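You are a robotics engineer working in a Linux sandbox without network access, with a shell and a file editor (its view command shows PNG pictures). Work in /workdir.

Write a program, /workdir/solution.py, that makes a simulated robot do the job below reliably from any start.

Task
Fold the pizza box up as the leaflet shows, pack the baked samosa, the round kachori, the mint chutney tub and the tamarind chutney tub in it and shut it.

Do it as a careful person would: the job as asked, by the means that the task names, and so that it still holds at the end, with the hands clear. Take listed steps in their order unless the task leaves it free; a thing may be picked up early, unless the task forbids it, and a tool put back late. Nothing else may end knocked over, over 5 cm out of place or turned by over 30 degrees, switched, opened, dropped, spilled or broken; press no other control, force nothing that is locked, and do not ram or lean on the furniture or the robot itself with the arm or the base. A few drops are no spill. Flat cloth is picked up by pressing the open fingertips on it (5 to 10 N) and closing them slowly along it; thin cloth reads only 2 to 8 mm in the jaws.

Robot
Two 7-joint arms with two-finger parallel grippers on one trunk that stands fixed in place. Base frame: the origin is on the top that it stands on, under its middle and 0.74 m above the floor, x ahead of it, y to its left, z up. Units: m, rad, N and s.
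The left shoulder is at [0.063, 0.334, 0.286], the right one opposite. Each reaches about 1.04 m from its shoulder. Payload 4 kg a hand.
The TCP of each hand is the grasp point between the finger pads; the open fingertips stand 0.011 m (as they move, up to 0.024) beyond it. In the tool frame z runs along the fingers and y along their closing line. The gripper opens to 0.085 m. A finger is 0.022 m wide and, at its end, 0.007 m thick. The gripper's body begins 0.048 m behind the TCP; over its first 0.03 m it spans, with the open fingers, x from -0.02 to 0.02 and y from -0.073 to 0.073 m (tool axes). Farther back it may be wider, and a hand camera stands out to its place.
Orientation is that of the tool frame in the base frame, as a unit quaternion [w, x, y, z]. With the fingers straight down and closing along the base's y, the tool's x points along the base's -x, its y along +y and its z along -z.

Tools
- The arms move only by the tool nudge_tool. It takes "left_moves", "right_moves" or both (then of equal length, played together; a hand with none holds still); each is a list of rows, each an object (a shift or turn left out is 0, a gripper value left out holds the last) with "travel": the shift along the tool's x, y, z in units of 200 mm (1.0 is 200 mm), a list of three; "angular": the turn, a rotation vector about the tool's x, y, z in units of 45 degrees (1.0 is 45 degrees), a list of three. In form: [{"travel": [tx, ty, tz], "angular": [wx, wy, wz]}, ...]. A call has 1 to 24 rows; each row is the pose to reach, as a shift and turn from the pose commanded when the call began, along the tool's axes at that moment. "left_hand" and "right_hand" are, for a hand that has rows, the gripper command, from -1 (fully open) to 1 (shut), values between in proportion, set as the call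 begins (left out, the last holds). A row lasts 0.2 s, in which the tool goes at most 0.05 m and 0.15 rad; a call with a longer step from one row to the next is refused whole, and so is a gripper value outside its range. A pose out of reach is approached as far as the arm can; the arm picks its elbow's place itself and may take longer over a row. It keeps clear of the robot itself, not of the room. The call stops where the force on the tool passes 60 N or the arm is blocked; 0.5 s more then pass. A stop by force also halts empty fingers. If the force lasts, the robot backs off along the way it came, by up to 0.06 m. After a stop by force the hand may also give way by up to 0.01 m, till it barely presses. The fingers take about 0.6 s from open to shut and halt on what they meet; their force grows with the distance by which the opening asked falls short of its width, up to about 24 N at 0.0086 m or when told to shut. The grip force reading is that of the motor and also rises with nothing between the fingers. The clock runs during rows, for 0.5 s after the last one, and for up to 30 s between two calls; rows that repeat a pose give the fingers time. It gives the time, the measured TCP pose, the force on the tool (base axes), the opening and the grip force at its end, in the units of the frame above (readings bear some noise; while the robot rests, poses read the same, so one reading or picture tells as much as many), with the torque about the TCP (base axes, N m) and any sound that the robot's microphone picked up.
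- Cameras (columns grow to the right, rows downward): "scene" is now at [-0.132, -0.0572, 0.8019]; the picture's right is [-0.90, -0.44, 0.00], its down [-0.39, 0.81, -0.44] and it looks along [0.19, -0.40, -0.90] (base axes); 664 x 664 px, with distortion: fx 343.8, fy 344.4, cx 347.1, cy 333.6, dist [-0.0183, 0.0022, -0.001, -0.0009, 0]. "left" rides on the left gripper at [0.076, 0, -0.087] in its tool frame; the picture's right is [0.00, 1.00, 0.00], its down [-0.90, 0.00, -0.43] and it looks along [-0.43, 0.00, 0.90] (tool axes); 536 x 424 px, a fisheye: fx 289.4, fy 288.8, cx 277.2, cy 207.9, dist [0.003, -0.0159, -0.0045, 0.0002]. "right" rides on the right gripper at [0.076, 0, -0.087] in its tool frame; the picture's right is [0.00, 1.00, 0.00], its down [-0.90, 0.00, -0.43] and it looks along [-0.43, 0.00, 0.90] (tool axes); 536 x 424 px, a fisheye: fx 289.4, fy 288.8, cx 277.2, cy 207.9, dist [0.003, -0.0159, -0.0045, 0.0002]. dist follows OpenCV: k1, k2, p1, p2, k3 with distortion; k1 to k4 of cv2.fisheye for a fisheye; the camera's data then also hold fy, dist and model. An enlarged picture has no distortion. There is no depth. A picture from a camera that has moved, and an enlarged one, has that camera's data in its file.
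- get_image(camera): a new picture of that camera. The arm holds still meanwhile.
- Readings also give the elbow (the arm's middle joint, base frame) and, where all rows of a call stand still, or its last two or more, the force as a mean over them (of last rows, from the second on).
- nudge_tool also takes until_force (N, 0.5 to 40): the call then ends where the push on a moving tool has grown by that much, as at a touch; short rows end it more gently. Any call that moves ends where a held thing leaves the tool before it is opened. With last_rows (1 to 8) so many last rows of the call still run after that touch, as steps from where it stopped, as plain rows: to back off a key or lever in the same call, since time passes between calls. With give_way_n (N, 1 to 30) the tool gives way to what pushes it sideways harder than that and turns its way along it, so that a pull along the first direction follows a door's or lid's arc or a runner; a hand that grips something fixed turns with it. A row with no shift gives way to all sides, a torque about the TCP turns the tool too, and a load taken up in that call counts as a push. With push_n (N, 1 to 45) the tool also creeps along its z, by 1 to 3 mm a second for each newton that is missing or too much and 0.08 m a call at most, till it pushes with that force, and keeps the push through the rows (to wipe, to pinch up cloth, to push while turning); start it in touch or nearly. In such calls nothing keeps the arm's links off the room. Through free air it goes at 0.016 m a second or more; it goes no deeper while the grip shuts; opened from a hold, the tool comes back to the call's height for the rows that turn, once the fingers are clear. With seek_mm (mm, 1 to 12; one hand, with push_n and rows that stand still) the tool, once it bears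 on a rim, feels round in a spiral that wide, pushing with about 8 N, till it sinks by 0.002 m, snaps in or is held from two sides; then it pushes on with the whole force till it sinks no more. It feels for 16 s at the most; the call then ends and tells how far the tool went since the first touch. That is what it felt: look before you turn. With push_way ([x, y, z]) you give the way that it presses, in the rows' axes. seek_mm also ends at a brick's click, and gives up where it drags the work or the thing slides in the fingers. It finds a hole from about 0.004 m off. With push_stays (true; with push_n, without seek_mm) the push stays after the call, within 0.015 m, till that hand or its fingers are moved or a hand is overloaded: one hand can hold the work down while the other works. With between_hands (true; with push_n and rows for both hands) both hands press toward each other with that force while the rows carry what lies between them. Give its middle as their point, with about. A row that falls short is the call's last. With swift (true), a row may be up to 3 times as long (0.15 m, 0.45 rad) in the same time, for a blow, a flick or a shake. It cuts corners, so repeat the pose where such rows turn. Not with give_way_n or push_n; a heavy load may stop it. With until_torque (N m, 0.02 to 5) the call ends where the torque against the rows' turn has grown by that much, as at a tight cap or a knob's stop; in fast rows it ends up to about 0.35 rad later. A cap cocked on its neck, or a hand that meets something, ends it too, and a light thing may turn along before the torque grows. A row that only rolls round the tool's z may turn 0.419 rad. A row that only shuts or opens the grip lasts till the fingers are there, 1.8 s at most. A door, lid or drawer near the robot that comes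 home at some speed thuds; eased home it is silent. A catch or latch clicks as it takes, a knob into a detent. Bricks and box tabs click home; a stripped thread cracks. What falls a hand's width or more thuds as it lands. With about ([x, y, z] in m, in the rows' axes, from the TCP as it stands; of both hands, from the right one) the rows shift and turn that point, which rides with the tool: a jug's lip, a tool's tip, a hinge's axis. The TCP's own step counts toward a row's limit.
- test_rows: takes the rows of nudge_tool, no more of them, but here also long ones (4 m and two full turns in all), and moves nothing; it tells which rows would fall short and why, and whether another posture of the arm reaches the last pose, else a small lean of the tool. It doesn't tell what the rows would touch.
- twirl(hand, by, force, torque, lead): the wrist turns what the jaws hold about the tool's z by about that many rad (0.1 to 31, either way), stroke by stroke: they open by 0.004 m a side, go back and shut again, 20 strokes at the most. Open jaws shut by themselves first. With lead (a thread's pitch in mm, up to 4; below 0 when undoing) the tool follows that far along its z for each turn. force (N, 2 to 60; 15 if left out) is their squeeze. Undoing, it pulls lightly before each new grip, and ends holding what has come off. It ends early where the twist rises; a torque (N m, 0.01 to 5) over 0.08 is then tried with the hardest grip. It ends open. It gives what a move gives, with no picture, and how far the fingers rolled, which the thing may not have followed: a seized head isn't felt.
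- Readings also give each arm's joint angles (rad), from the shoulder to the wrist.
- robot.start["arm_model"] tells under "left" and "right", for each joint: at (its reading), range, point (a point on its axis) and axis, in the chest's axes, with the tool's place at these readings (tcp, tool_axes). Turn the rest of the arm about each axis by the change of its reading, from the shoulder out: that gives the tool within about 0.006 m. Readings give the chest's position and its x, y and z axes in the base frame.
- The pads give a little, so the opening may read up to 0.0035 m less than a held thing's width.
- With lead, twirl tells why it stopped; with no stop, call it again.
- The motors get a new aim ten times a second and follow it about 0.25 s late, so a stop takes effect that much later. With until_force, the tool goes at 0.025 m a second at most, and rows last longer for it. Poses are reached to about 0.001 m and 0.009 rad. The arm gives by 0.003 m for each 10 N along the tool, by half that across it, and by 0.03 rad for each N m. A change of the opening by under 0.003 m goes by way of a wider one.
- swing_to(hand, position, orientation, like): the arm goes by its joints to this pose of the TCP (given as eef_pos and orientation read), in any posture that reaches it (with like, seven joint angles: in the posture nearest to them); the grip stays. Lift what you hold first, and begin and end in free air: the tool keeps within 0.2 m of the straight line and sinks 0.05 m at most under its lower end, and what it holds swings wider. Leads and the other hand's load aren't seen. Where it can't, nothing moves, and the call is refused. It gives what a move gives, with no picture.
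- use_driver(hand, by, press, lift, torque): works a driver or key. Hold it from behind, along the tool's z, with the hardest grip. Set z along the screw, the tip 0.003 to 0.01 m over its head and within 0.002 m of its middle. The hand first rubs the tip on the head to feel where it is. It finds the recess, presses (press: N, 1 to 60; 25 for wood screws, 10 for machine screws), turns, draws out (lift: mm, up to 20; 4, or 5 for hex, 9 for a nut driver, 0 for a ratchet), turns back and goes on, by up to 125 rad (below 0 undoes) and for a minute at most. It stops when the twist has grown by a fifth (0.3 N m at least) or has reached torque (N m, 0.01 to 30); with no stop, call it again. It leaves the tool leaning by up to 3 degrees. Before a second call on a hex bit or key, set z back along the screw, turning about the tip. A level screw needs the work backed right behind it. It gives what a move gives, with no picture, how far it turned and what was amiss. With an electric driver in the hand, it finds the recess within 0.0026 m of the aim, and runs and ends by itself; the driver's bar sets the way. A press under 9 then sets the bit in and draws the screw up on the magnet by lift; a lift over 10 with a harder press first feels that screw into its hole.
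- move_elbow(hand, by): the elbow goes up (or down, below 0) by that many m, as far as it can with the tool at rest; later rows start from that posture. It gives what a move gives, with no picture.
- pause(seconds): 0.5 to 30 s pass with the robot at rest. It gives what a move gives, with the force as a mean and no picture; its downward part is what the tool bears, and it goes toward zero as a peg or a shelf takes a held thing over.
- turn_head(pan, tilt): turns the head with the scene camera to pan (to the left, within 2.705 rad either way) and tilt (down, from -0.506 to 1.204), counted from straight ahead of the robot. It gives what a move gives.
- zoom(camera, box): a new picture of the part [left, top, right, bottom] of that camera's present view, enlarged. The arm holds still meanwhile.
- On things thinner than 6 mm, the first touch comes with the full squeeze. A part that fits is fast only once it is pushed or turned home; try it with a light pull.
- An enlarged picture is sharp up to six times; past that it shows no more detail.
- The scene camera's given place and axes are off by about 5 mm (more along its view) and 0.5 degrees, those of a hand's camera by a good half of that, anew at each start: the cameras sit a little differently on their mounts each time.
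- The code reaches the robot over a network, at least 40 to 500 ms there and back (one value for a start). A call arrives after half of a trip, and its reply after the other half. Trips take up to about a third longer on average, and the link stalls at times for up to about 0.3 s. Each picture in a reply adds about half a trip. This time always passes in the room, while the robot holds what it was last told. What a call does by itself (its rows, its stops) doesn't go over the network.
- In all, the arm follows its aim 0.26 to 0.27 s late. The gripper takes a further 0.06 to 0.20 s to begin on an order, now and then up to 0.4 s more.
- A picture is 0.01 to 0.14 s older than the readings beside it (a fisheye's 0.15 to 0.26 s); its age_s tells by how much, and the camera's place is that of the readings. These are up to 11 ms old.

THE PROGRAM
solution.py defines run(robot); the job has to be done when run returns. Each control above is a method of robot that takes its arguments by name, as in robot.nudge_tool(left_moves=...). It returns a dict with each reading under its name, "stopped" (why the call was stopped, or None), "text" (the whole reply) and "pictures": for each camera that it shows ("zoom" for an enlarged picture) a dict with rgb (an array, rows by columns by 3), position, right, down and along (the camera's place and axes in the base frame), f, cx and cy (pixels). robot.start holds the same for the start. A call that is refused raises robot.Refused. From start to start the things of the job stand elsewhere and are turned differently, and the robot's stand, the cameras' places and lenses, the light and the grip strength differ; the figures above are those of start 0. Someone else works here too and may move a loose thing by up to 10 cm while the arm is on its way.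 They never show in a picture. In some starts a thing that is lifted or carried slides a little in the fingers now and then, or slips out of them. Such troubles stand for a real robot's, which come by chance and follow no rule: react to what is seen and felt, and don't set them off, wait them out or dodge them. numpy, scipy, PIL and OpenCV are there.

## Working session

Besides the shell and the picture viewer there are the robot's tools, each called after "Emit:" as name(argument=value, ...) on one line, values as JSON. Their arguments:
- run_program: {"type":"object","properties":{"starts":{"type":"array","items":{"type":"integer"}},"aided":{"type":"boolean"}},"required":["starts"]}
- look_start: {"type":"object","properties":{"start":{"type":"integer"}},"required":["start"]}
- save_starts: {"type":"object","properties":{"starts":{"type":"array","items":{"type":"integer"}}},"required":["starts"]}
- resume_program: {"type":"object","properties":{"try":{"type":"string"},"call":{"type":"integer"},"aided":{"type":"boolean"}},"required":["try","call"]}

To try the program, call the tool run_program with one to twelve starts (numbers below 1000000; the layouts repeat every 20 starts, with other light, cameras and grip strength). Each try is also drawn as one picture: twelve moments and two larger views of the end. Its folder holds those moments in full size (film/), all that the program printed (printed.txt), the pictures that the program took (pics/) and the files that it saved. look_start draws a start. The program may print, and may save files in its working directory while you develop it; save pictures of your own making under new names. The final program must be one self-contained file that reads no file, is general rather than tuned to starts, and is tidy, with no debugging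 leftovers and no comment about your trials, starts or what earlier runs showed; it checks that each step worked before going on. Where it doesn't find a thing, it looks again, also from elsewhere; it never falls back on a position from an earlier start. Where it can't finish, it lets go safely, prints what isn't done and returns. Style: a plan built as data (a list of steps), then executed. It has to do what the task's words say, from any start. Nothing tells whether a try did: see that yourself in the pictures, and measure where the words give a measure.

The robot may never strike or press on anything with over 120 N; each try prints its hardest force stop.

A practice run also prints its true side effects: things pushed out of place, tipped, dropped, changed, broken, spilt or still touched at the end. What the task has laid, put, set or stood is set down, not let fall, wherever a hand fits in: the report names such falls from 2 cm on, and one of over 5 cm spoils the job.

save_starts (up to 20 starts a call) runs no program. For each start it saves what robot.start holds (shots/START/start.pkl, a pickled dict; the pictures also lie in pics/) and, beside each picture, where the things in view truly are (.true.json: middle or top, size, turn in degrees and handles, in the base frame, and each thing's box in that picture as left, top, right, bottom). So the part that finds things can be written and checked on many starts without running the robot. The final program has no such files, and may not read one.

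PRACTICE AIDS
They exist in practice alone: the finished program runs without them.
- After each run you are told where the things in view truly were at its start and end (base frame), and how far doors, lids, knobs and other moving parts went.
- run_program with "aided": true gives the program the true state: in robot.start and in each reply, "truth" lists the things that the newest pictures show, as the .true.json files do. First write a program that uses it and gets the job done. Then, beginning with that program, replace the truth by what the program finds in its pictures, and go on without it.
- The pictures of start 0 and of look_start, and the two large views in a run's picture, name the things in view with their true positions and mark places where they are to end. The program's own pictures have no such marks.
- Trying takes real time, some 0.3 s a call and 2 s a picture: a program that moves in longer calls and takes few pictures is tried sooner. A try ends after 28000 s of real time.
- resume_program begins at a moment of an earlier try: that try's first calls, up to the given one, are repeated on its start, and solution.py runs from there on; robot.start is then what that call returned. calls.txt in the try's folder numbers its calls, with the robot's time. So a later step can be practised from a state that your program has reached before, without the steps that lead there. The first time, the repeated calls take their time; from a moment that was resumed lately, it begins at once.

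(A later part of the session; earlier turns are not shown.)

```bash
cd /workdir/dev; pkill -f fake.py; cat > show.sh <<'EOF'
#!/bin/bash
cat "$@" | tr -d '\000' | grep -av "^   survey" | grep -av "why survey reach 0\|survey [0-9] photos" | cut -c1-250 | awk '/why/{n=0} /^        /{n++; if(n>1) next} {print}'
EOF
chmod +x show.sh; ./show.sh /tmp/f1.txt /tmp/f2.txt
```

```text
start 1
      why survey plan_transfer 16 [miss gap apart slack jump] gap0 gapN apartN
         right False [1.  0.9 0.  0.4 0.5] 0.03 0.03 0.18 [ 0.28 -0.52  0.27] [0.31 0.   0.12] [-3.1 -0.6 -1.6  1.9 -0.7  1.7 -1.7] [-1.7 -0.6 -2.3  1.9 -0.6  0.9 -0.3] route 9 row 0/31 at [ 0.3  -0.5   0.27] gap 0.030 scene ball 35 0.117
      why survey plan_transfer 40 [miss gap apart slack jump] gap0 gapN apartN
         right False [1.  0.8 0.  0.4 0.3] 0.03 0.03 0.18 [ 0.28 -0.52  0.27] [0.31 0.   0.12] [-3.1 -0.6 -1.6  1.9 -0.7  1.7 -1.7] [-1.6 -0.8 -2.   1.9 -0.8  1.1 -0.9] route 7 row 0/32 at [ 0.28 -0.5   0.27] gap 0.030 scene ball 35 0.118
      why survey plan_transfer 24 [miss gap apart slack jump] gap0 gapN apartN
         right False [1.  0.8 0.  0.4 0.3] 0.03 0.03 0.18 [ 0.28 -0.52  0.27] [0.31 0.   0.12] [-3.1 -0.6 -1.6  1.9 -0.7  1.7 -1.7] [-1.6 -0.8 -2.   1.9 -0.8  1.1 -0.9] route 7 row 0/32 at [ 0.28 -0.5   0.27] gap 0.030 scene ball 35 0.118
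      why survey plan_transfer 24 [miss gap apart slack jump] gap0 gapN apartN
         right False [1.  0.5 0.  0.4 0.5] 0.03 0.03 0.218 [ 0.28 -0.52  0.27] [0.31 0.   0.12] [-3.1 -0.6 -1.6  1.9 -0.7  1.7 -1.7] [-1.9 -0.7 -2.2  1.9 -0.9  1.1 -0.7] route 6 row 0/26 at [ 0.28 -0.49  0.27] gap 0.030 scene ball 35 0.116
      why survey plan_transfer 40 [miss gap apart slack jump] gap0 gapN apartN
         right False [1.  0.9 0.  0.4 0.5] 0.03 0.03 0.18 [ 0.28 -0.52  0.27] [0.31 0.   0.12] [-3.1 -0.6 -1.6  1.9 -0.7  1.7 -1.7] [-1.7 -0.6 -2.3  1.9 -0.6  0.9 -0.3] route 9 row 0/31 at [ 0.3  -0.5   0.27] gap 0.030 scene ball 35 0.117
      why survey plan_transfer 40 [miss gap apart slack jump] gap0 gapN apartN
         right False [1.  0.9 0.  0.4 0.5] 0.03 0.03 0.18 [ 0.28 -0.52  0.27] [0.31 0.   0.12] [-3.1 -0.6 -1.6  1.9 -0.7  1.7 -1.7] [-1.7 -0.6 -2.3  1.9 -0.6  0.9 -0.3] route 9 row 0/31 at [ 0.3  -0.5   0.27] gap 0.030 scene ball 35 0.117
Setback: there is no free spot for the tamarind chutney tub
The box is folded, packed and shut.
     ! ('survey/fold flap/stand_back right', 'miss right in stand_back>travel') -0.051
     ! ('survey/fold flap/stand_back right', 'swing in stand_back>travel') 0.0
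     ! ('survey/fold flap/stand_back right', 'miss right in pay>fold') -0.052
   time 832 calls 294 lifts 35 pics 78 cpu 84
start 3
      why survey/fold right wing team_up 0 [miss gap apart slack jump] gap0 gapN apartN
Setback: the hands have no room to fold the right wing
      why survey plan_transfer 11 [miss gap apart slack jump] gap0 gapN apartN
         right False [0.5 1.  0.6 0.5 0.1] 0.03 0.012 0.014 [ 0.35 -0.33  0.12] [0.13 0.24 0.12] [ 0.1  0.4 -0.1  2.1  0.3  0.9  0.4] [ 1.4  0.7 -0.1  1.6 -0.   0.6  0.1] route 4 row 10/20 at [ 0.35 -0.01  0.16] gap -0.006 box ball 0 -0.006
The box is folded, packed and shut.
     ! ('survey/fold right side', 'arms in make>go') 0.009
     ! ('survey/fold front wall', 'room left clutter 0 ball 29 in land>go') -0.007
     ! ('survey/fold front wall', 'room left clutter 0 ball 29 in tighten>go') -0.007
     ! ('survey/fold front wall', 'room left clutter 0 ball 29 in drive_home>go') -0.007
     ! ('survey/fold front wall', 'room left clutter 0 ball 29 in pay>fold') 0.001
     ! ('survey/fold left wing/stand_back right', 'swing in stand_back>travel') 0.0
     ! ('survey/fold right wing', 'swing in fold>travel') 0.0
     ! ('survey/fold right wing', 'room left clutter 0 ball 29 in land>go') -0.048
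     ! ('survey/fold right wing', 'room left clutter 0 ball 29 in tighten>go') -0.048
     ! ('survey/fold right wing', 'room left clutter 0 ball 29 in pay>fold') -0.037
     ! ('survey/fold flap/stand_back right', 'swing in stand_back>travel') 0.0
     ! ('survey/transfer baked samosa', 'swing in transfer>travel') 0.0
   time 920 calls 311 lifts 35 pics 76 cpu 62
      why survey plan_transfer 43 [miss gap apart slack jump] gap0 gapN apartN
         left False [1.  0.5 0.  1.  0. ] 0.03 0.03 0.122 [ 0.38 -0.24  0.24] [ 0.18 -0.1   0.12] [ 0.8  0.7  0.   1.3  2.4 -1.   2.5] [ 1.4  0.5  0.1  1.8  3.1 -0.8  3. ] route 0 row 0/14 at [ 0.36 -0.23  0.23] gap 0.030 scene ball 35 0.091
      why survey/transfer baked samosa plan_transfer 43 [miss gap apart slack jump] gap0 gapN apartN
         left False [1.  0.5 0.  1.  0. ] 0.03 0.03 0.122 [ 0.38 -0.24  0.24] [ 0.18 -0.1   0.12] [ 0.8  0.7  0.   1.3  2.4 -1.   2.5] [ 1.4  0.5  0.1  1.8  3.1 -0.8  3. ] route 0 row 0/14 at [ 0.36 -0.23  0.23] gap 0.030 scene ball 35 0.091
      why survey plan_transfer 8 [miss gap apart slack jump] gap0 gapN apartN
         left False [1.  0.8 0.4 1.  0.5] 0.03 0.012 0.038 [0.42 0.3  0.34] [ 0.02 -0.1   0.12] [-2.7 -0.1 -2.6  1.6  3.1 -1.4 -3.1] [-1.8 -0.7 -3.1  1.6  2.6 -1.2 -0.7] route 3 row 29/30 at [ 0.02 -0.1   0.12] gap 0.012 trunk ball 0 0.005
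      why survey plan_transfer 16 [miss gap apart slack jump] gap0 gapN apartN
         left False [1.  0.9 0.  1.  0.5] 0.03 0.012 0.013 [0.42 0.3  0.34] [ 0.02 -0.1   0.12] [-2.7 -0.1 -2.6  1.6  3.1 -1.4 -3.1] [-1.1 -0.8 -2.3  1.6  2.5 -1.3 -3.1] route 11 row 43/43 at [ 0.02 -0.1   0.12] gap 0.012 trunk ball 28 0.008
      why survey plan_transfer 16 [miss gap apart slack jump] gap0 gapN apartN
         left False [1.  0.9 0.  1.  0.5] 0.03 0.012 0.013 [0.42 0.3  0.34] [ 0.02 -0.1   0.12] [-2.7 -0.1 -2.6  1.6  3.1 -1.4 -3.1] [-1.1 -0.8 -2.3  1.6  2.5 -1.3 -3.1] route 11 row 43/43 at [ 0.02 -0.1   0.12] gap 0.012 trunk ball 28 0.008
      why survey plan_transfer 8 [miss gap apart slack jump] gap0 gapN apartN
         left False [1.  0.9 0.  1.  0.5] 0.03 0.012 0.013 [0.42 0.3  0.34] [ 0.02 -0.1   0.12] [-2.7 -0.1 -2.6  1.6  3.1 -1.4 -3.1] [-1.1 -0.8 -2.3  1.6  2.5 -1.3 -3.1] route 11 row 43/43 at [ 0.02 -0.1   0.12] gap 0.012 trunk ball 28 0.008
      why survey plan_transfer 16 [miss gap apart slack jump] gap0 gapN apartN
         left False [1.  0.9 0.  1.  0.5] 0.03 0.012 0.013 [0.42 0.3  0.34] [ 0.02 -0.1   0.12] [-2.7 -0.1 -2.6  1.6  3.1 -1.4 -3.1] [-1.1 -0.8 -2.3  1.6  2.5 -1.3 -3.1] route 11 row 43/43 at [ 0.02 -0.1   0.12] gap 0.012 trunk ball 28 0.008
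      why survey plan_transfer 8 [miss gap apart slack jump] gap0 gapN apartN
         left False [1.  0.9 0.  1.  0.5] 0.03 0.012 0.013 [0.42 0.3  0.34] [ 0.02 -0.1   0.12] [-2.7 -0.1 -2.6  1.6  3.1 -1.4 -3.1] [-1.1 -0.8 -2.3  1.6  2.5 -1.3 -3.1] route 11 row 43/43 at [ 0.02 -0.1   0.12] gap 0.012 trunk ball 28 0.008
      why survey plan_transfer 8 [miss gap apart slack jump] gap0 gapN apartN
         left False [1.  0.9 0.  1.  0.5] 0.03 0.012 0.013 [0.42 0.3  0.34] [ 0.02 -0.1   0.12] [-2.7 -0.1 -2.6  1.6  3.1 -1.4 -3.1] [-1.1 -0.8 -2.3  1.6  2.5 -1.3 -3.1] route 11 row 43/43 at [ 0.02 -0.1   0.12] gap 0.012 trunk ball 28 0.008
Setback: there is no free spot for the round kachori
Stopped: there is no free spot for the round kachori. Not done: pack the round kachori, pack the mint chutney tub, pack the tamarind chutney tub, fold the lid
     ! ('survey/fold flap/stand_back right', 'miss right in fold>stand_back') -0.056
     ! ('survey/fold flap/stand_back right', 'swing in fold>stand_back') 0.0
     ! ('survey/fold flap/stand_back right', 'miss right in pay>fold') -0.057
     ! ('survey/transfer baked samosa', 'swing in pack>transfer') 0.0
   time 741 calls 244 lifts 34 pics 69 cpu 126
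start 2
The box is folded, packed and shut.
     ! ('survey/fold left side', 'room left clutter 0 ball 29 in fold>travel') -0.008
     ! ('survey/fold left side', 'room left clutter 0 ball 29 in land>go') -0.015
     ! ('survey/fold left side', 'room left clutter 0 ball 29 in tighten>go') -0.015
     ! ('survey/fold left side', 'room left clutter 0 ball 29 in pay>fold') -0.012
   time 799 calls 285 lifts 39 pics 73 cpu 51
start 19
      why survey/fold left back ear team_up 162 [miss gap apart slack jump] gap0 gapN apartN
         left False [0.7 0.9 0.  0.4 0.1] 0.03 0.03 0.044 [0.3  0.08 0.34] [ 0.43 -0.34  0.1 ] [ 1.   0.1  0.2  1.7 -0.   1.4 -0.8] [ 1.1  1.1  0.1  0.6 -0.1  1.1  0.2] route 6 row 2/14 at [ 0.34 -0.04  0.31] gap -0.012 scene ball 1 -0.012
Setback: the hands have no room to fold the left back ear
      why survey plan_transfer 0 [miss gap apart slack jump] gap0 gapN apartN
      why survey plan_transfer 31 [miss gap apart slack jump] gap0 gapN apartN
         right False [1.  0.9 0.  0.9 0.5] 0.03 0.023 0.019 [ 0.43 -0.69  0.12] [ 0.19 -0.03  0.12] [-0.7  0.7  0.1  1.5 -0.1  0.9 -2.3] [ 1.6  0.4  0.6  2.2 -0.3  0.7 -3.1] route 4 row 6/22 at [ 0.46 -0.49  0.16] gap 0.010 box ball 0 0.041
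      why survey/transfer mint chutney tub plan_transfer 31 [miss gap apart slack jump] gap0 gapN apartN
         right False [1.  0.9 0.  0.9 0.5] 0.03 0.023 0.019 [ 0.43 -0.69  0.12] [ 0.19 -0.03  0.12] [-0.7  0.7  0.1  1.5 -0.1  0.9 -2.3] [ 1.6  0.4  0.6  2.2 -0.3  0.7 -3.1] route 4 row 6/22 at [ 0.46 -0.49  0.16] gap 0.010 box ball 0 0.041
The box is folded, packed and shut.
     ! ('survey/fold right side', 'room left clutter 0 ball 29 in fold>travel') -0.011
     ! ('survey/fold right back ear', 'room left clutter 0 ball 29 in make>go') -0.047
   time 916 calls 353 lifts 32 pics 92 cpu 104
```

```bash
cd /workdir/dev; wc -l src/*; cat src/00_head.py src/10_arm.py
```

```text
   110 src/00_head.py
   238 src/10_arm.py
    90 src/20_box.py
   223 src/30_photo.py
   195 src/40_scene.py
   178 src/50_plan.py
   464 src/60_folds.py
   216 src/70_schedule.py
   349 src/80_job.py
  2063 total
"""Fold a flat pizza box as its leaflet shows, pack four snacks in it and shut it.

Lengths are in metres, forces in newtons, and angles in degrees unless a name says otherwise.
"""
import functools
import itertools
from collections import Counter, namedtuple

import cv2
import numpy as np
from numpy.linalg import inv, norm
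from scipy import ndimage
from scipy.spatial.distance import cdist
from scipy.spatial.transform import Rotation

HANDS = ("left", "right")
OTHER, SIDE = {"left": "right", "right": "left"}, {"left": 1, "right": -1}


class Failed(Exception):
    """A step could not be done."""


# ---------------------------------------------------------------- poses

def frame(rotation=np.eye(3), origin=(0, 0, 0)):
    pose = np.eye(4)
    pose[:3, :3], pose[:3, 3] = rotation, origin
    return pose


def shift(x=0.0, y=0.0, z=0.0):
    return frame(origin=(x, y, z))


def sin(angle):
    return np.sin(np.radians(angle))


def cos(angle):
    return np.cos(np.radians(angle))


def rx(a):
    return frame([[1, 0, 0], [0, cos(a), -sin(a)], [0, sin(a), cos(a)]])


def ry(a):
    return frame([[cos(a), 0, sin(a)], [0, 1, 0], [-sin(a), 0, cos(a)]])


def rz(a):
    return frame([[cos(a), -sin(a), 0], [sin(a), cos(a), 0], [0, 0, 1]])


def turn_of(vector):
    return Rotation.from_rotvec(vector).as_matrix()


def vector_of(rotation):
    return Rotation.from_matrix(rotation).as_rotvec()


def place(pose, points):
    return np.asarray(points, float) @ pose[:3, :3].T + pose[:3, 3]


def heading(pose):
    return np.degrees(np.arctan2(pose[1, 0], pose[0, 0]))


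def wrap(angle):
    return (angle + 180) % 360 - 180


def unit(vectors):
    return vectors / np.maximum(norm(vectors, axis=-1, keepdims=True), 1e-9)


DOWN = frame(np.diag([-1.0, 1.0, -1.0]))


def lean_and_yaw(pose):
    """Split a tool's orientation into its lean off the vertical (a rotation vector) and its yaw."""
    along = pose[:3, 2]
    lean = unit(np.cross([0, 0, -1.0], along)) * np.arccos(np.clip(-along[2], -1, 1))
    return lean, heading(turn_of(-lean) @ pose[:3, :3] @ DOWN[:3, :3])


def line(start, goal, stride=0.046, turns=0):
    """Poses from start (left out) to goal, a row apart; turns adds whole turns of yaw."""
    (lean0, yaw0), (lean1, yaw1) = lean_and_yaw(start), lean_and_yaw(goal)
    spin = wrap(yaw1 - yaw0) + 360 * turns
    travel = goal[:3, 3] - start[:3, 3]
    count = int(np.ceil(max(norm(travel) / stride, (norm(lean1 - lean0) + abs(np.radians(spin))) / 0.14, 0.5)))
    return [frame(turn_of(lean0 + s * (lean1 - lean0)), start[:3, 3] + s * travel) @ rz(yaw0 + s * spin) @ DOWN
            for s in np.arange(1, count + 1) / count]


def through(start, poses, stride=0.046):
    rows = [start]
    for pose in poses:
        rows += line(rows[-1], pose, stride)
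    return rows[1:]


def raised(pose, by):
    return shift(z=by) @ pose


# ---------------------------------------------------------------- the arms

OPEN = 0.085                     # widest opening of the jaws
PAD_HALF, PAD_THICK = 0.011, 0.0075
STIFFNESS = 1900.0               # N/m with which a fingertip resists being pushed off its aim
MOST_STRAIN = 0.031              # an arm that is pushed much farther off its aim counts as blocked
TRUNK = np.array([(0, 0, 0.03, 0.055), (0.02, 0, 0.1, 0.05)] + [(-0.03 - 0.07 * z, 0, z, 0.055) for z in np.arange(0.08, 0.9, 0.05)])


def tip_length(width):
    """How far the fingertips stand beyond the TCP at this opening."""
    return np.sqrt(0.059 ** 2 - (width / 2 - 0.005) ** 2) - 0.0348


def hand_balls(width):
    """The hand as balls (x, y, z, radius) in the tool frame. The first four are the pads."""
    tip, half = tip_length(width), width / 2
    pairs = [(0, half + 0.004, tip - 0.011, 0.010), (0, half + 0.007, tip - 0.028, 0.012),
             (0, half + 0.008, tip - 0.050, 0.017), (0, half + 0.026, tip - 0.052, 0.015),
             (0, 0.045 + half / 2.6, tip - 0.076, 0.016), (0, 0.020, -0.068, 0.023),
             (0, 0.050, -0.085, 0.018), (0.045, 0.025, -0.165, 0.030)]
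    singles = [(0, 0, -0.100, 0.040), (0.076, 0, -0.095, 0.021), (0.050, 0, -0.115, 0.020),
               (0, 0, -0.135, 0.041), (0, 0, -0.175, 0.043), (0, 0, -0.22, 0.045), (0, 0, -0.265, 0.050)]
    return np.array([(x, s * y, z, r) for x, y, z, r in pairs for s in (1, -1)] + singles)


def hand_at(poses, width):
    """The middles of the hand's balls at these poses (..., 4, 4), as (..., b, 3)."""
    return hand_balls(width)[:, :3] @ poses[..., :3, :3].swapaxes(-1, -2) + poses[..., None, :3, 3]


def tips(poses):
    return poses[..., :3, 3] + tip_length(0) * poses[..., :3, 2]


def gaps(balls, others):
    """Least gap between every set of balls (n, a, 4) and every other one (m, b, 4), as (n, m)."""
    a, b = balls.reshape(-1, 4).astype(np.float32), others.reshape(-1, 4).astype(np.float32)
    square = (a[:, :3] ** 2).sum(1)[:, None] + (b[:, :3] ** 2).sum(1) - 2 * a[:, :3] @ b[:, :3].T
    gap = np.sqrt(np.maximum(square, 0)) - a[:, 3:] - b[:, 3]
    return gap.reshape(len(balls), -1, len(b)).min(1).reshape(len(balls), len(others), -1).min(2)


class Arm:
    """Kinematics and bulk of one arm. All methods work on whole arrays of postures or poses."""

    def __init__(self, model, chest):
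        self.at, self.limits = np.array(model["at"]), np.array(model["range"])
        self.points = place(chest, model["point"])
        self.axes = unit(np.array(model["axis"]) @ chest[:3, :3].T)
        self.tool = chest @ frame(np.array(model["tool_axes"]).T, model["tcp"])
        self.shoulder = np.r_[self.points[0, :2], self.points[1, 2]]
        self.upper, self.fore = norm(self.points[3] - self.points[1]), norm(self.points[5] - self.points[3])
        self.hand = norm(self.tool[:3, 3] - self.points[5])
        self.wrist_axis = unit(np.cross(self.points[5] - self.points[3], self.tool[:3, 2])) @ self.tool[:3, :3]
        self.stub = np.array([np.r_[self.shoulder - (0, 0, drop), radius]
                              for drop, radius in [(0, 0.062)] + [(drop, 0.052) for drop in np.arange(0.05, 0.3, 0.04)]])

    def forward(self, joints):
        """Tool poses, joint points and joint axes for postures (n, 7)."""
        pose = np.tile(np.eye(4), (len(joints), 1, 1))
        points, axes = np.empty((2, len(joints), 7, 3))
        for i, (point, axis) in enumerate(zip(self.points, self.axes)):
            points[:, i], axes[:, i] = pose[:, :3, :3] @ point + pose[:, :3, 3], pose[:, :3, :3] @ axis
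            cross, angle = np.cross(np.eye(3), axis), (joints[:, i] - self.at[i])[:, None, None]
            step = np.tile(np.eye(4), (len(joints), 1, 1))
            step[:, :3, :3] += np.sin(angle) * cross + (1 - np.cos(angle)) * cross @ cross
            step[:, :3, 3] = point - step[:, :3, :3] @ point
            pose = pose @ step
        return pose @ self.tool, points, axes

    def give(self, joints):
        """How far the fingertips yield to a force on them in this posture, as a matrix in m/N."""
        pose, points, axes = self.forward(joints[None])
        levers = np.cross(axes[0], tips(pose) - points[0])
        return 0.001 * levers.T @ levers + 0.0003 * np.eye(3)

    @staticmethod
    def is_wound(joints):
        """Whether the upper arm has rolled so far that lifting the elbow would take it to its limit."""
        return np.abs(joints[..., 2]) > np.pi / 2

    @staticmethod
    def unwound(joints):
        """The posture that puts the arm in the same place with the upper arm not wound and the wrist not bent back."""
        joints = joints.copy()
        for first, twisted in ((0, Arm.is_wound(joints)), (4, joints[5] < 0)):
            if twisted:
                joints[first:first + 3] = joints[first:first + 3] * (1, -1, 1) + (np.pi, 0, np.pi)
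        return (joints + np.pi) % (2 * np.pi) - np.pi

    def follow(self, joints, paths, lifting=()):
        """Predict the least joint motion along paths (n, k, 4, 4): postures, elbows and the misses.

        In the rows listed under lifting, the elbow also goes up.
        """
        joints = np.tile(joints, (len(paths), 1))
        postures, elbows, misses = [], [], []
        for row, goal in enumerate(paths.swapaxes(0, 1)):
            for attempt in range(4):
                pose, points, axes = self.forward(joints)
                error = np.c_[goal[:, :3, 3] - pose[:, :3, 3],
                              np.cross(pose[:, :3, :3], goal[:, :3, :3], axis=1).sum(2) / 2]
                if attempt < 3:
                    columns = np.concatenate([np.cross(axes, pose[:, None, :3, 3] - points), axes], 2)
                    inverse = columns @ inv(columns.swapaxes(1, 2) @ columns + 1e-4 * np.eye(6))
                    change = inverse @ error[..., None]
                    if row in lifting and attempt == 0:
                        rise = np.cross(axes, points[:, 3:4] - points)[..., 2:] * (np.arange(7) < 3)[:, None]
                        rise *= ~self.is_wound(joints)[:, None, None]
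                        rise = rise - inverse @ (columns.swapaxes(1, 2) @ rise)
                        change += rise * np.minimum(10, 0.25 / (np.abs(rise).max(1, keepdims=True) + 1e-9))
                    joints = np.clip(joints + np.clip(change[..., 0], -0.25, 0.25), *self.limits.T)
            postures.append(joints)
            elbows.append(points[:, 3])
            misses.append(norm(error * (1, 1, 1, 0.2, 0.2, 0.2), axis=1))
        return np.stack(postures, 1), np.stack(elbows, 1), np.stack(misses, 1)

    def elbow_up(self, poses):
        """The highest elbow for each tool pose of paths (..., k, 4, 4), and how much reach is to spare there."""
        reach = poses[..., :3, 3] - self.hand * poses[..., :3, 2] - self.shoulder
        length, along = norm(reach, axis=-1, keepdims=True), unit(reach)
        foot = np.clip((length ** 2 + self.upper ** 2 - self.fore ** 2) / (2 * length), -self.upper, self.upper)
        elbow = foot * along + np.sqrt(self.upper ** 2 - foot ** 2) * unit((0, 0, 1) - along * along[..., 2:])
        nearest = np.sqrt(self.upper ** 2 + self.fore ** 2 + 2 * self.upper * self.fore * np.cos(self.limits[3, 1]))
        bend = np.arccos(np.clip((unit(reach - elbow) * poses[..., :3, 2]).sum(-1), -1, 1))
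        wrist_axis = (np.cross(reach - elbow, poses[..., :3, 2])[..., None] * poses[..., :3, :3]).sum(-2)
        roll = np.arctan2(np.cross(wrist_axis, self.wrist_axis)[..., 2], wrist_axis @ self.wrist_axis)
        roll = np.unwrap((self.at[6] + roll * (self.axes[6] @ self.tool[:3, 2]) + np.pi) % (2 * np.pi) - np.pi)
        spare = np.minimum.reduce([length[..., 0] - nearest, self.upper + self.fore - 0.01 - length[..., 0],
                                   0.1 * (self.limits[5, 1] - bend), 0.1 * (bend - 0.2), norm(reach[..., :2], axis=-1) - 0.15,
                                   0.06 * (self.limits[6, 1] - 0.13 - np.abs(roll))])
        return self.shoulder + elbow, spare

    def balls(self, poses, elbows, width):
        """The hand, forearm and upper arm as balls (..., b, 4)."""
        wrists = poses[..., :3, 3] - self.hand * poses[..., :3, 2]
        centres = [hand_at(poses, width)]
        for start, end, count in ((wrists, elbows, 6), (elbows, self.shoulder, 7)):
            centres.append(start[..., None, :] + (np.arange(count) / count)[:, None] * (end - start)[..., None, :])
        centres = np.concatenate(centres, -2)
        radii = np.r_[hand_balls(width)[:, 3], 0.055, 0.048, 0.045, 0.045, 0.048, 0.055, 0.062, 0.055, [0.05] * 5]
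        return np.concatenate([centres, np.broadcast_to(radii[:, None], centres.shape[:-1] + (1,))], -1)


def rows_from(start, poses):
    return [dict(travel=(step[:3, 3] / 0.2).tolist(), angular=(vector_of(step[:3, :3]) / (np.pi / 4)).tolist())
            for step in inv(start) @ np.array(poses)]


class Rig:
    """The robot behind poses in the base frame. It keeps track of where each hand was told to be."""

    def __init__(self, robot):
        self.robot, self.reading = robot, robot.start
        chest = frame(np.array(robot.start["chest axes"]).T, robot.start["chest position"])
        self.arms = {hand: Arm(robot.start["arm_model"][hand], chest) for hand in HANDS}
        self.aim = {hand: self.pose(hand) for hand in HANDS}
        self.heard, self.laden = "", None

    def pose(self, hand):
        w, x, y, z = self.reading[hand + "_orientation"]
        return frame(Rotation.from_quat([x, y, z, w]).as_matrix(), self.reading[hand + "_eef_pos"])

    def force(self, hand):
        return np.array(self.reading[hand + "_ft_force"])

    def opening(self, hand):
        return self.reading[hand + "_grip_width"]

    def squeezing(self, hand):
        return self.opening(hand) > 0.001 and self.reading[hand + "_finger_force"] > 8

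    def joints(self, hand):
        return np.array(self.reading[hand + "_joint angles"])

    def elbow(self, hand):
        return self.arms[hand].forward(self.joints(hand)[None])[1][0, 3]

    def balls(self, hand):
        return self.arms[hand].balls(self.pose(hand), self.elbow(hand), self.opening(hand))

    def call(self, tool, **arguments):
        """Use one of the robot's tools; returns why it stopped early, or None."""
        try:
            self.reading = getattr(self.robot, tool)(**arguments)
        except self.robot.Refused as refusal:
            return f"refused ({refusal})"
        self.heard += "".join(text for text in self.reading["text"].splitlines() if "click" in text)
        return self.reading["stopped"]

    def move(self, hand, poses, width=None, stride=0.046, **options):
        """Go through the poses; returns why the hand stopped early, or None."""
        rows = through(self.aim[hand], poses, stride)
        if width is not None:
            options[hand + "_hand"] = float(np.clip(1 - 2 * width / OPEN, -1, 1))
        for part in np.array_split(np.array(rows), (len(rows) + 23) // 24):
            options[hand + "_moves"] = rows_from(self.aim[hand], part)
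            stopped = self.call("nudge_tool", **options) or ("out of reach" if "out of reach" in self.reading["text"] else None)
            options.pop(hand + "_hand", None)
            if not stopped:
                self.aim[hand] = part[-1]
            elif stopped.startswith("refused"):
                return stopped
            elif "row's line" in stopped:
                fine = np.array(through(self.aim[hand], part, 0.0002))
                self.aim[hand] = fine[np.argmin(norm(fine[:, :3, 3] - self.pose(hand)[:3, 3], axis=1))]
                return stopped
            else:
                slack = HANDS if "its limit" in stopped or "blocked" in stopped else [hand]
                self.aim.update({either: self.pose(either) for either in slack})
                return stopped
        return None

    def go(self, hand, poses, width=None, stride=0.046):
        """A move that has to arrive. Card that springs out of the jaws on the way is no reason to stop."""
        stopped = self.move(hand, poses, width, stride)
        if stopped and "left the tool" in stopped and self.laden != hand:
            stopped = self.move(hand, poses[-1:], width, stride)
        if stopped:
            raise Failed(f"the {hand} hand did not arrive: {stopped}")

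    def touch(self, hand, goal, force):
        """Feel towards the goal; tells whether something was met."""
        stopped = self.move(hand, [goal], stride=0.005, until_force=force)
        if stopped and "as was asked" not in stopped:
            raise Failed(f"the {hand} hand did not arrive: {stopped}")
        return bool(stopped)

    def swing(self, hand, posture):
        """Change to another posture at the same pose."""
        stopped = self.call("swing_to", hand=hand, position=self.reading[hand + "_eef_pos"],
                            orientation=self.reading[hand + "_orientation"], like=posture.tolist())
        if not (stopped or "").startswith("refused"):
            self.aim[hand] = self.pose(hand)

    def picture(self, camera):
        return self.robot.get_image(camera=camera)["pictures"][camera]
```

```bash
cd /workdir/dev; cat src/20_box.py src/50_plan.py
```

```text
# ---------------------------------------------------------------- the box
# The box's frame lies on the counter under the floor's middle, with y towards the lid. A panel's
# frame lies in the middle of its crease, with x out to its free edge and z out of its inner face.

CARD = 0.003
Panel = namedtuple("Panel", "parent crease outline")


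def mirrored(*corners):
    return np.array(list(corners) + [(x, -y) for x, y in reversed(corners)])


def make_panels():
    ear = np.array([(0, -0.023), (0.058, -0.023), (0.058, 0.012), (0.042, 0.023), (0, 0.023)])
    wing = np.array([(0, -0.084), (0.0424, -0.068), (0.0424, 0.037), (0.036, 0.053), (0.026, 0.067), (0, 0.085)])
    panels = {
        "floor": Panel(None, shift(z=CARD / 2), mirrored((-0.0915, 0.0965), (0.0915, 0.0965))),
        "front wall": Panel("floor", shift(y=-0.0965) @ rz(-90), mirrored((0, 0.0915), (0.051, 0.0915))),
        "wall top": Panel("front wall", shift(0.051), mirrored((0, 0.088), (0.0067, 0.088))),
        "inner wall": Panel("wall top", shift(0.0067), mirrored((0, 0.088), (0.0485, 0.0855))),
        "back wall": Panel("floor", shift(y=0.0965) @ rz(90), mirrored((0, 0.0915), (0.0512, 0.0915))),
        "lid": Panel("back wall", shift(0.0512), mirrored((0, 0.087), (0.1826, 0.087))),
        "flap": Panel("lid", shift(0.1826), mirrored((0, 0.0826), (0.043, 0.0706))),
    }
    for name, s in (("right", 1), ("left", -1)):
        side = name + " side"
        panels[side] = Panel("floor", shift(s * 0.0915) @ rz(90 - s * 90), mirrored((0, 0.0935), (0.050, 0.0935)))
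        for end, e in (("front", -s), ("back", s)):
            panels[f"{name} {end} ear"] = Panel(side, shift(0.025, e * 0.0935) @ rz(e * 90), ear * (1, -e))
        panels[name + " wing"] = Panel("lid", shift(0.0913, -s * 0.087) @ rz(-s * 90), wing * (1, -s))
    return panels


PANELS = make_panels()
FRONT_STRIP = ("front wall", "wall top", "inner wall")
LID_STRIP = ("back wall", "lid", "flap", "left wing", "right wing")


def length_of(name):
    return PANELS[name].outline[:, 0].max()


def spread_over(outline, spacing):
    (x0, y0), (x1, y1) = outline.min(0), outline.max(0)
    return np.array([(x, y, 0) for x in np.linspace(x0, x1, int((x1 - x0) / spacing) + 2)
                     for y in np.linspace(y0, y1, int((y1 - y0) / spacing) + 2)])


BULK = [spread_over(panel.outline, 0.04) for panel in PANELS.values()]


class Box:
    """Where the box lies and how far each panel is folded."""

    def __init__(self, pose, angles=()):
        self.pose, self.angles = pose, {**dict.fromkeys(PANELS, 0.0), **dict(angles)}

    def folded(self, angles):
        return Box(self.pose, {**self.angles, **angles})

    def moved(self, motion):
        return Box(motion @ self.pose, self.angles)

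    def panels(self):
        poses = {None: self.pose}
        for name, panel in PANELS.items():
            poses[name] = poses[panel.parent] @ panel.crease @ ry(-self.angles[name])
        return {name: poses[name] for name in PANELS}

    def crease(self, name):
        """The panel's frame as it would be if it were not folded."""
        return self.panels()[name] @ ry(self.angles[name])

    def points(self):
        return np.concatenate([place(pose, bulk) for pose, bulk in zip(self.panels().values(), BULK)])

    def shape(self):
        """The box's points in its own frame."""
        return place(inv(self.pose), self.points())

    def distance(self, points, skip=()):
        nearest = np.full(points.shape[:-1], np.inf)
        for name, pose in self.panels().items():
            if name not in skip:
                local, outline = place(inv(pose), points), PANELS[name].outline
                beyond = local[..., :2] - np.clip(local[..., :2], outline.min(0), outline.max(0))
                nearest = np.minimum(nearest, np.sqrt((beyond ** 2).sum(-1) + local[..., 2] ** 2) - CARD / 2)
        return nearest


# ---------------------------------------------------------------- choosing hands and routes

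Choice = namedtuple("Choice", "score hand style poses balls")
Stance = namedtuple("Stance", "pose joints balls")
Move = namedtuple("Move", "hand rows width")
APART = 0.02                     # the least gap between the two arms
SNUG = 0.005                     # the least gap between an arm and anything else
ROOMY = 0.03                     # a gap beyond which more room is of no use
HIGH = 0.34                      # a TCP at this height is clear of everything on the counter
LIFTING = 5                      # rows that stand for the lifting of an elbow


class Ways:
    """The ways for a hand to do something: path(*style) for all combinations of styles (value: cost)."""

    def __init__(self, path, styles, width=0.0):
        self.styles, self.width = list(itertools.product(*styles)), width
        self.costs = np.array([sum(options[value] for options, value in zip(styles, style)) for style in self.styles])
        self.poses = np.array([path(*style) for style in self.styles])
        knuckles = hand_at(self.poses, width)[..., 4:, 2] - hand_balls(width)[4:, 3]
        self.room = knuckles.min((1, 2)) + 0.012

    def avoiding(self, boxes, touched=(), slack=0.0, first_ball=0):
        """Keep the hand off all panels of these boxes but the touched ones."""
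        centres, radii = hand_at(self.poses, self.width)[..., first_ball:, :], hand_balls(self.width)[first_ball:, 3]
        for box in boxes:
            self.room = np.minimum(self.room, (box.distance(centres, touched) - radii).min((1, 2)) + slack)
        return self


@functools.cache
def rests(hand):
    """Ways for a hand to wait high up on its own side."""
    spots = {(0.42, 0.30): 0, (0.38, 0.55): 0.01, (0.25, 0.72): 0.02, (0.08, 0.82): 0.03, (0.50, 0.12): 0, (0.30, 0.08): 0.01}
    return Ways(lambda spot, yaw: [shift(spot[0], SIDE[hand] * spot[1], HIGH) @ rz(yaw) @ DOWN], [spots, dict.fromkeys((0, 90, 180, 270), 0)])


def crossings(start, goal, height, bow):
    """Rows up to a height, across in a bow away from the robot, and down, with the wrist turning either way."""
    top = [raised(pose, max(0, height - pose[2, 3])) for pose in (start, goal)]
    for turns in (0, -np.sign(wrap(lean_and_yaw(goal)[1] - lean_and_yaw(start)[1]))):
        across = line(*top, 0.036 if bow else 0.046, turns)
        arch = bow * np.sin(np.linspace(0, np.pi, len(across) + 1))[1:]
        yield ((line(start, top[0]) if top[0][2, 3] > start[2, 3] else [])
               + [shift(out) @ pose for out, pose in zip(arch, across)]
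               + (line(top[1], goal) if top[1][2, 3] > goal[2, 3] else []))


class Planner:
    """Finds which hand does what, and collision-free routes there."""

    def __init__(self, rig, scene):
        self.rig, self.scene, self.failed = rig, scene, Counter()

    def room(self, hand, balls, skip=()):
        """Least gap of each posture (..., b, 4) from the robot's body, the clutter and the snacks."""
        gap = (self.scene.distance(balls[..., :3], skip) - balls[..., 3]).min(-1)
        for fixed, near in ((np.r_[TRUNK, self.rig.arms[OTHER[hand]].stub], 2), (self.rig.arms[hand].stub, 10)):
            moving = balls[..., :-near, :]
            gap = np.minimum(gap, gaps(moving.reshape(-1, *moving.shape[-2:]), fixed[None]).reshape(gap.shape))
        return gap

    def rank(self, hand, ways, origin=np.eye(4), skip=(), keep=12, allowed=None, within=np.inf):
        """The best of the ways, laid out from an origin, that this hand can reach with room to spare.

        Ways like those that were frowned on count for less.
        """
        arm, poses = self.rig.arms[hand], origin @ ways.poses
        elbows, spare = arm.elbow_up(poses)
        spare = np.minimum(spare, (within - norm((tips(poses) - arm.shoulder)[..., :2], axis=-1)) / 4).min(1)
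        fit = np.flatnonzero((spare > 0.005) & (ways.room > SNUG) & (allowed(poses) if allowed else True))
        if not len(fit):
            return []
        balls = arm.balls(poses[fit], elbows[fit], ways.width)
        room = np.minimum(self.room(hand, balls, skip).min(1), ways.room[fit])
        costs = ways.costs[fit] + [0.012 * self.failed[hand, ways.styles[i][-2:]] for i in fit]
        scores = np.minimum(room, ROOMY) + np.minimum(spare[fit], ROOMY) / 2 - costs
        return [Choice(scores[i], hand, ways.styles[fit[i]], poses[fit[i]], balls[i])
                for i in np.argsort(-scores) if room[i] > SNUG][:keep]

    def frown_on(self, *choices):
        self.failed.update((choice.hand, choice.style[-2:]) for choice in choices)

    def pair(self, fold, origin, skip=()):
        """The best (score, worker's choice, holder's choice) that go together, or None."""
        def off_the_brink(poses):
            low = tips(poses)[..., 2] < 0.008
            return ~(low & (np.abs(self.scene.inland(tips(poses)) + 0.017) < 0.018)).any(1)

        def supported(poses):
            return self.scene.inland(tips(poses[:, -1])) > fold.footing

        found = []
        for hand in HANDS:
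            workers = self.rank(hand, fold.work, origin, skip, 12, off_the_brink, fold.ranges[0])
            holders = workers and self.rank(OTHER[hand], fold.holds, origin, skip, 120, supported, fold.ranges[1])
            if holders:
                bodies = np.array([choice.balls[-1] for choice in holders])
                for worker in workers:
                    apart = gaps(worker.balls[fold.together], bodies).min(0) - APART
                    found += [(worker.score + holder.score + min(gap, ROOMY), worker, holder) for holder, gap in zip(holders, apart) if gap > 0]
        return max(found, key=lambda pair: pair[0], default=None)

    def stances(self):
        return {hand: Stance(self.rig.aim[hand], self.rig.joints(hand), self.rig.balls(hand)) for hand in HANDS}

    def route(self, stances, hand, poses, width, load=0.0):
        """Moves of one hand to poses[0], after which the other poses can follow, and the stances then; or None.

        The elbow is lifted after each move. load is how far something held hangs below the TCP.
        """
        start, goal, side = stances[hand].pose, poses[0], SIDE[hand]
        arches = ((0, 0), (0.16, 0), (0.16, 0.12), (0.23, 0), (0.23, 0.12), (0.30, 0), (0.30, 0.12), (0.38, 0))
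        direct = [rows for height, bow in arches for rows in crossings(start, goal, height, bow)]
        asides = [shift(*step) @ start for step in (-0.1 * start[:3, 2], (0, 0.12 * side, 0.04), (0.1, 0.05 * side, 0.04))]
        devious = [line(start, aside) + rows for aside in asides for height in (0.16, 0.32) for rows in crossings(aside, goal, height, 0)]
        tries = (self.best_route(stances, hand, [np.array_split(rows + [goal] * (legs - len(rows)), legs) for rows in routes], poses, width, load)
                 for routes, legs in ((direct, 1), (direct[:8] + devious, 2), (direct, 5)))
        return next(filter(None, tries), None)

    def best_route(self, stances, hand, routes, poses, width, load):
        arm, goal = self.rig.arms[hand], poses[0]
        lengths = [max(map(len, legs)) + LIFTING for legs in zip(*routes)]
        count, lifting = sum(lengths), [end - row - 1 for end in np.cumsum(lengths) for row in range(LIFTING)]
        paths = np.array([[leg[min(row, len(leg) - 1)] for leg, length in zip(legs, lengths) for row in range(length)]
                          + through(goal, poses[1:], 0.1) for legs in routes])
        joints, elbows, misses = arm.follow(stances[hand].joints, paths, lifting)
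        balls = arm.balls(paths, elbows, width)
        moving = balls[:, :count]
        cargo = paths[:, :count, :3, 3] - (0, 0, load / 2)
        gap = np.minimum(self.room(hand, moving), (self.scene.box.distance(moving[..., :3]) - moving[..., 3]).min(-1))
        gap = np.minimum(gap, np.minimum(self.scene.box.distance(cargo), self.scene.distance(cargo)) - 1.2 * load)
        apart = gaps(balls.reshape(-1, *balls.shape[2:]), stances[OTHER[hand]].balls[None]).reshape(len(routes), -1)
        apart -= APART + np.minimum(apart[:, :1] - APART - 0.012, 0) * (np.arange(apart.shape[1]) < 3)
        tight_ends = [least - 0.012 + 0.15 * norm(paths[:, :count, :3, 3] - end[:3, 3], axis=-1)
                      for least, end in ((gap[:, :1], stances[hand].pose), (gap[:, -1:].clip(0), goal))]
        gap = np.minimum(gap - np.minimum(*tight_ends).clip(None, 0), apart[:, :count] + 0.004).clip(None, ROOMY)
        slack = (arm.limits[:, 1] - np.abs(joints))[..., [0, 2, 4, 6]].min(2)
        bent_back = (joints[:, count - 1:, 5].min(1) < 0.05) & (stances[hand].joints[5] > 0)
        good = ((misses.max(1) < 0.004) & (gap.min(1) > 0.008) & (apart.min(1) > -0.004) & ~bent_back
                & (slack[:, count - 1:].min(1) > 0.15) & (np.abs(np.diff(joints, axis=1)).max((1, 2)) < 0.5))
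        if not good.any():
            return None
        merit = (np.sort(gap, axis=1)[:, :4].mean(1) + 0.02 * np.minimum(slack.min(1), 0.5)
                 - [0.0004 * sum(map(len, legs)) for legs in routes])
        best = np.argmax(np.where(good, merit, -np.inf))
        after = Stance(poses[-1], joints[best, -1], balls[best, -1])
        return [Move(hand, list(leg), None if load else width) for leg in routes[best]], {**stances, hand: after}

    def retreats(self, stances, hand, ways, origin=np.eye(4), keep_off=(), least_rows=0):
        """Routes to the best of some poses in free air that are clear of the other arm and of the balls to keep off."""
        others = np.r_[stances[OTHER[hand]].balls, np.reshape(keep_off, (-1, 4))]

        def merit(choice):
            rows = len(line(stances[hand].pose, choice.poses[0]))
            return choice.score + 0.04 * SIDE[hand] * choice.poses[0][1, 3] - 0.0008 * rows - (rows < least_rows)

        choices = [choice for choice in self.rank(hand, ways, origin, keep=None) if gaps(choice.balls, others[None]).min() > APART + 0.03]
        return filter(None, (self.route(stances, hand, choice.poses, 0.0) for choice in sorted(choices, key=merit)[:-7:-1]))

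    def approaches(self, stances, choice, width, load=0.0):
        """Moves that bring a hand to the start of its choice, the other making way if it has to, and the stances after."""
        other = OTHER[choice.hand]
        starts = [([], stances)] * bool(gaps(choice.balls, stances[other].balls[None]).min() > APART - 0.01)
        for aside, before in itertools.chain(starts, itertools.islice(self.retreats(stances, other, rests(other), keep_off=choice.balls), 2)):
            found = self.route(before, choice.hand, choice.poses, width, load)
            if found:
                yield aside + found[0], found[1]

    def can_swing(self, hand, posture):
        """Whether a hand can go by its joints to another posture without coming near anything."""
        arm = self.rig.arms[hand]
        poses, points, _ = arm.forward(np.linspace(self.rig.joints(hand), posture, 12))
        balls = arm.balls(poses, points[:, 3], self.rig.opening(hand))
        return min(self.room(hand, balls).min(), (self.scene.box.distance(balls[..., :3]) - balls[..., 3]).min(),
                   gaps(balls, self.rig.balls(OTHER[hand])[None]).min()) > ROOMY
```

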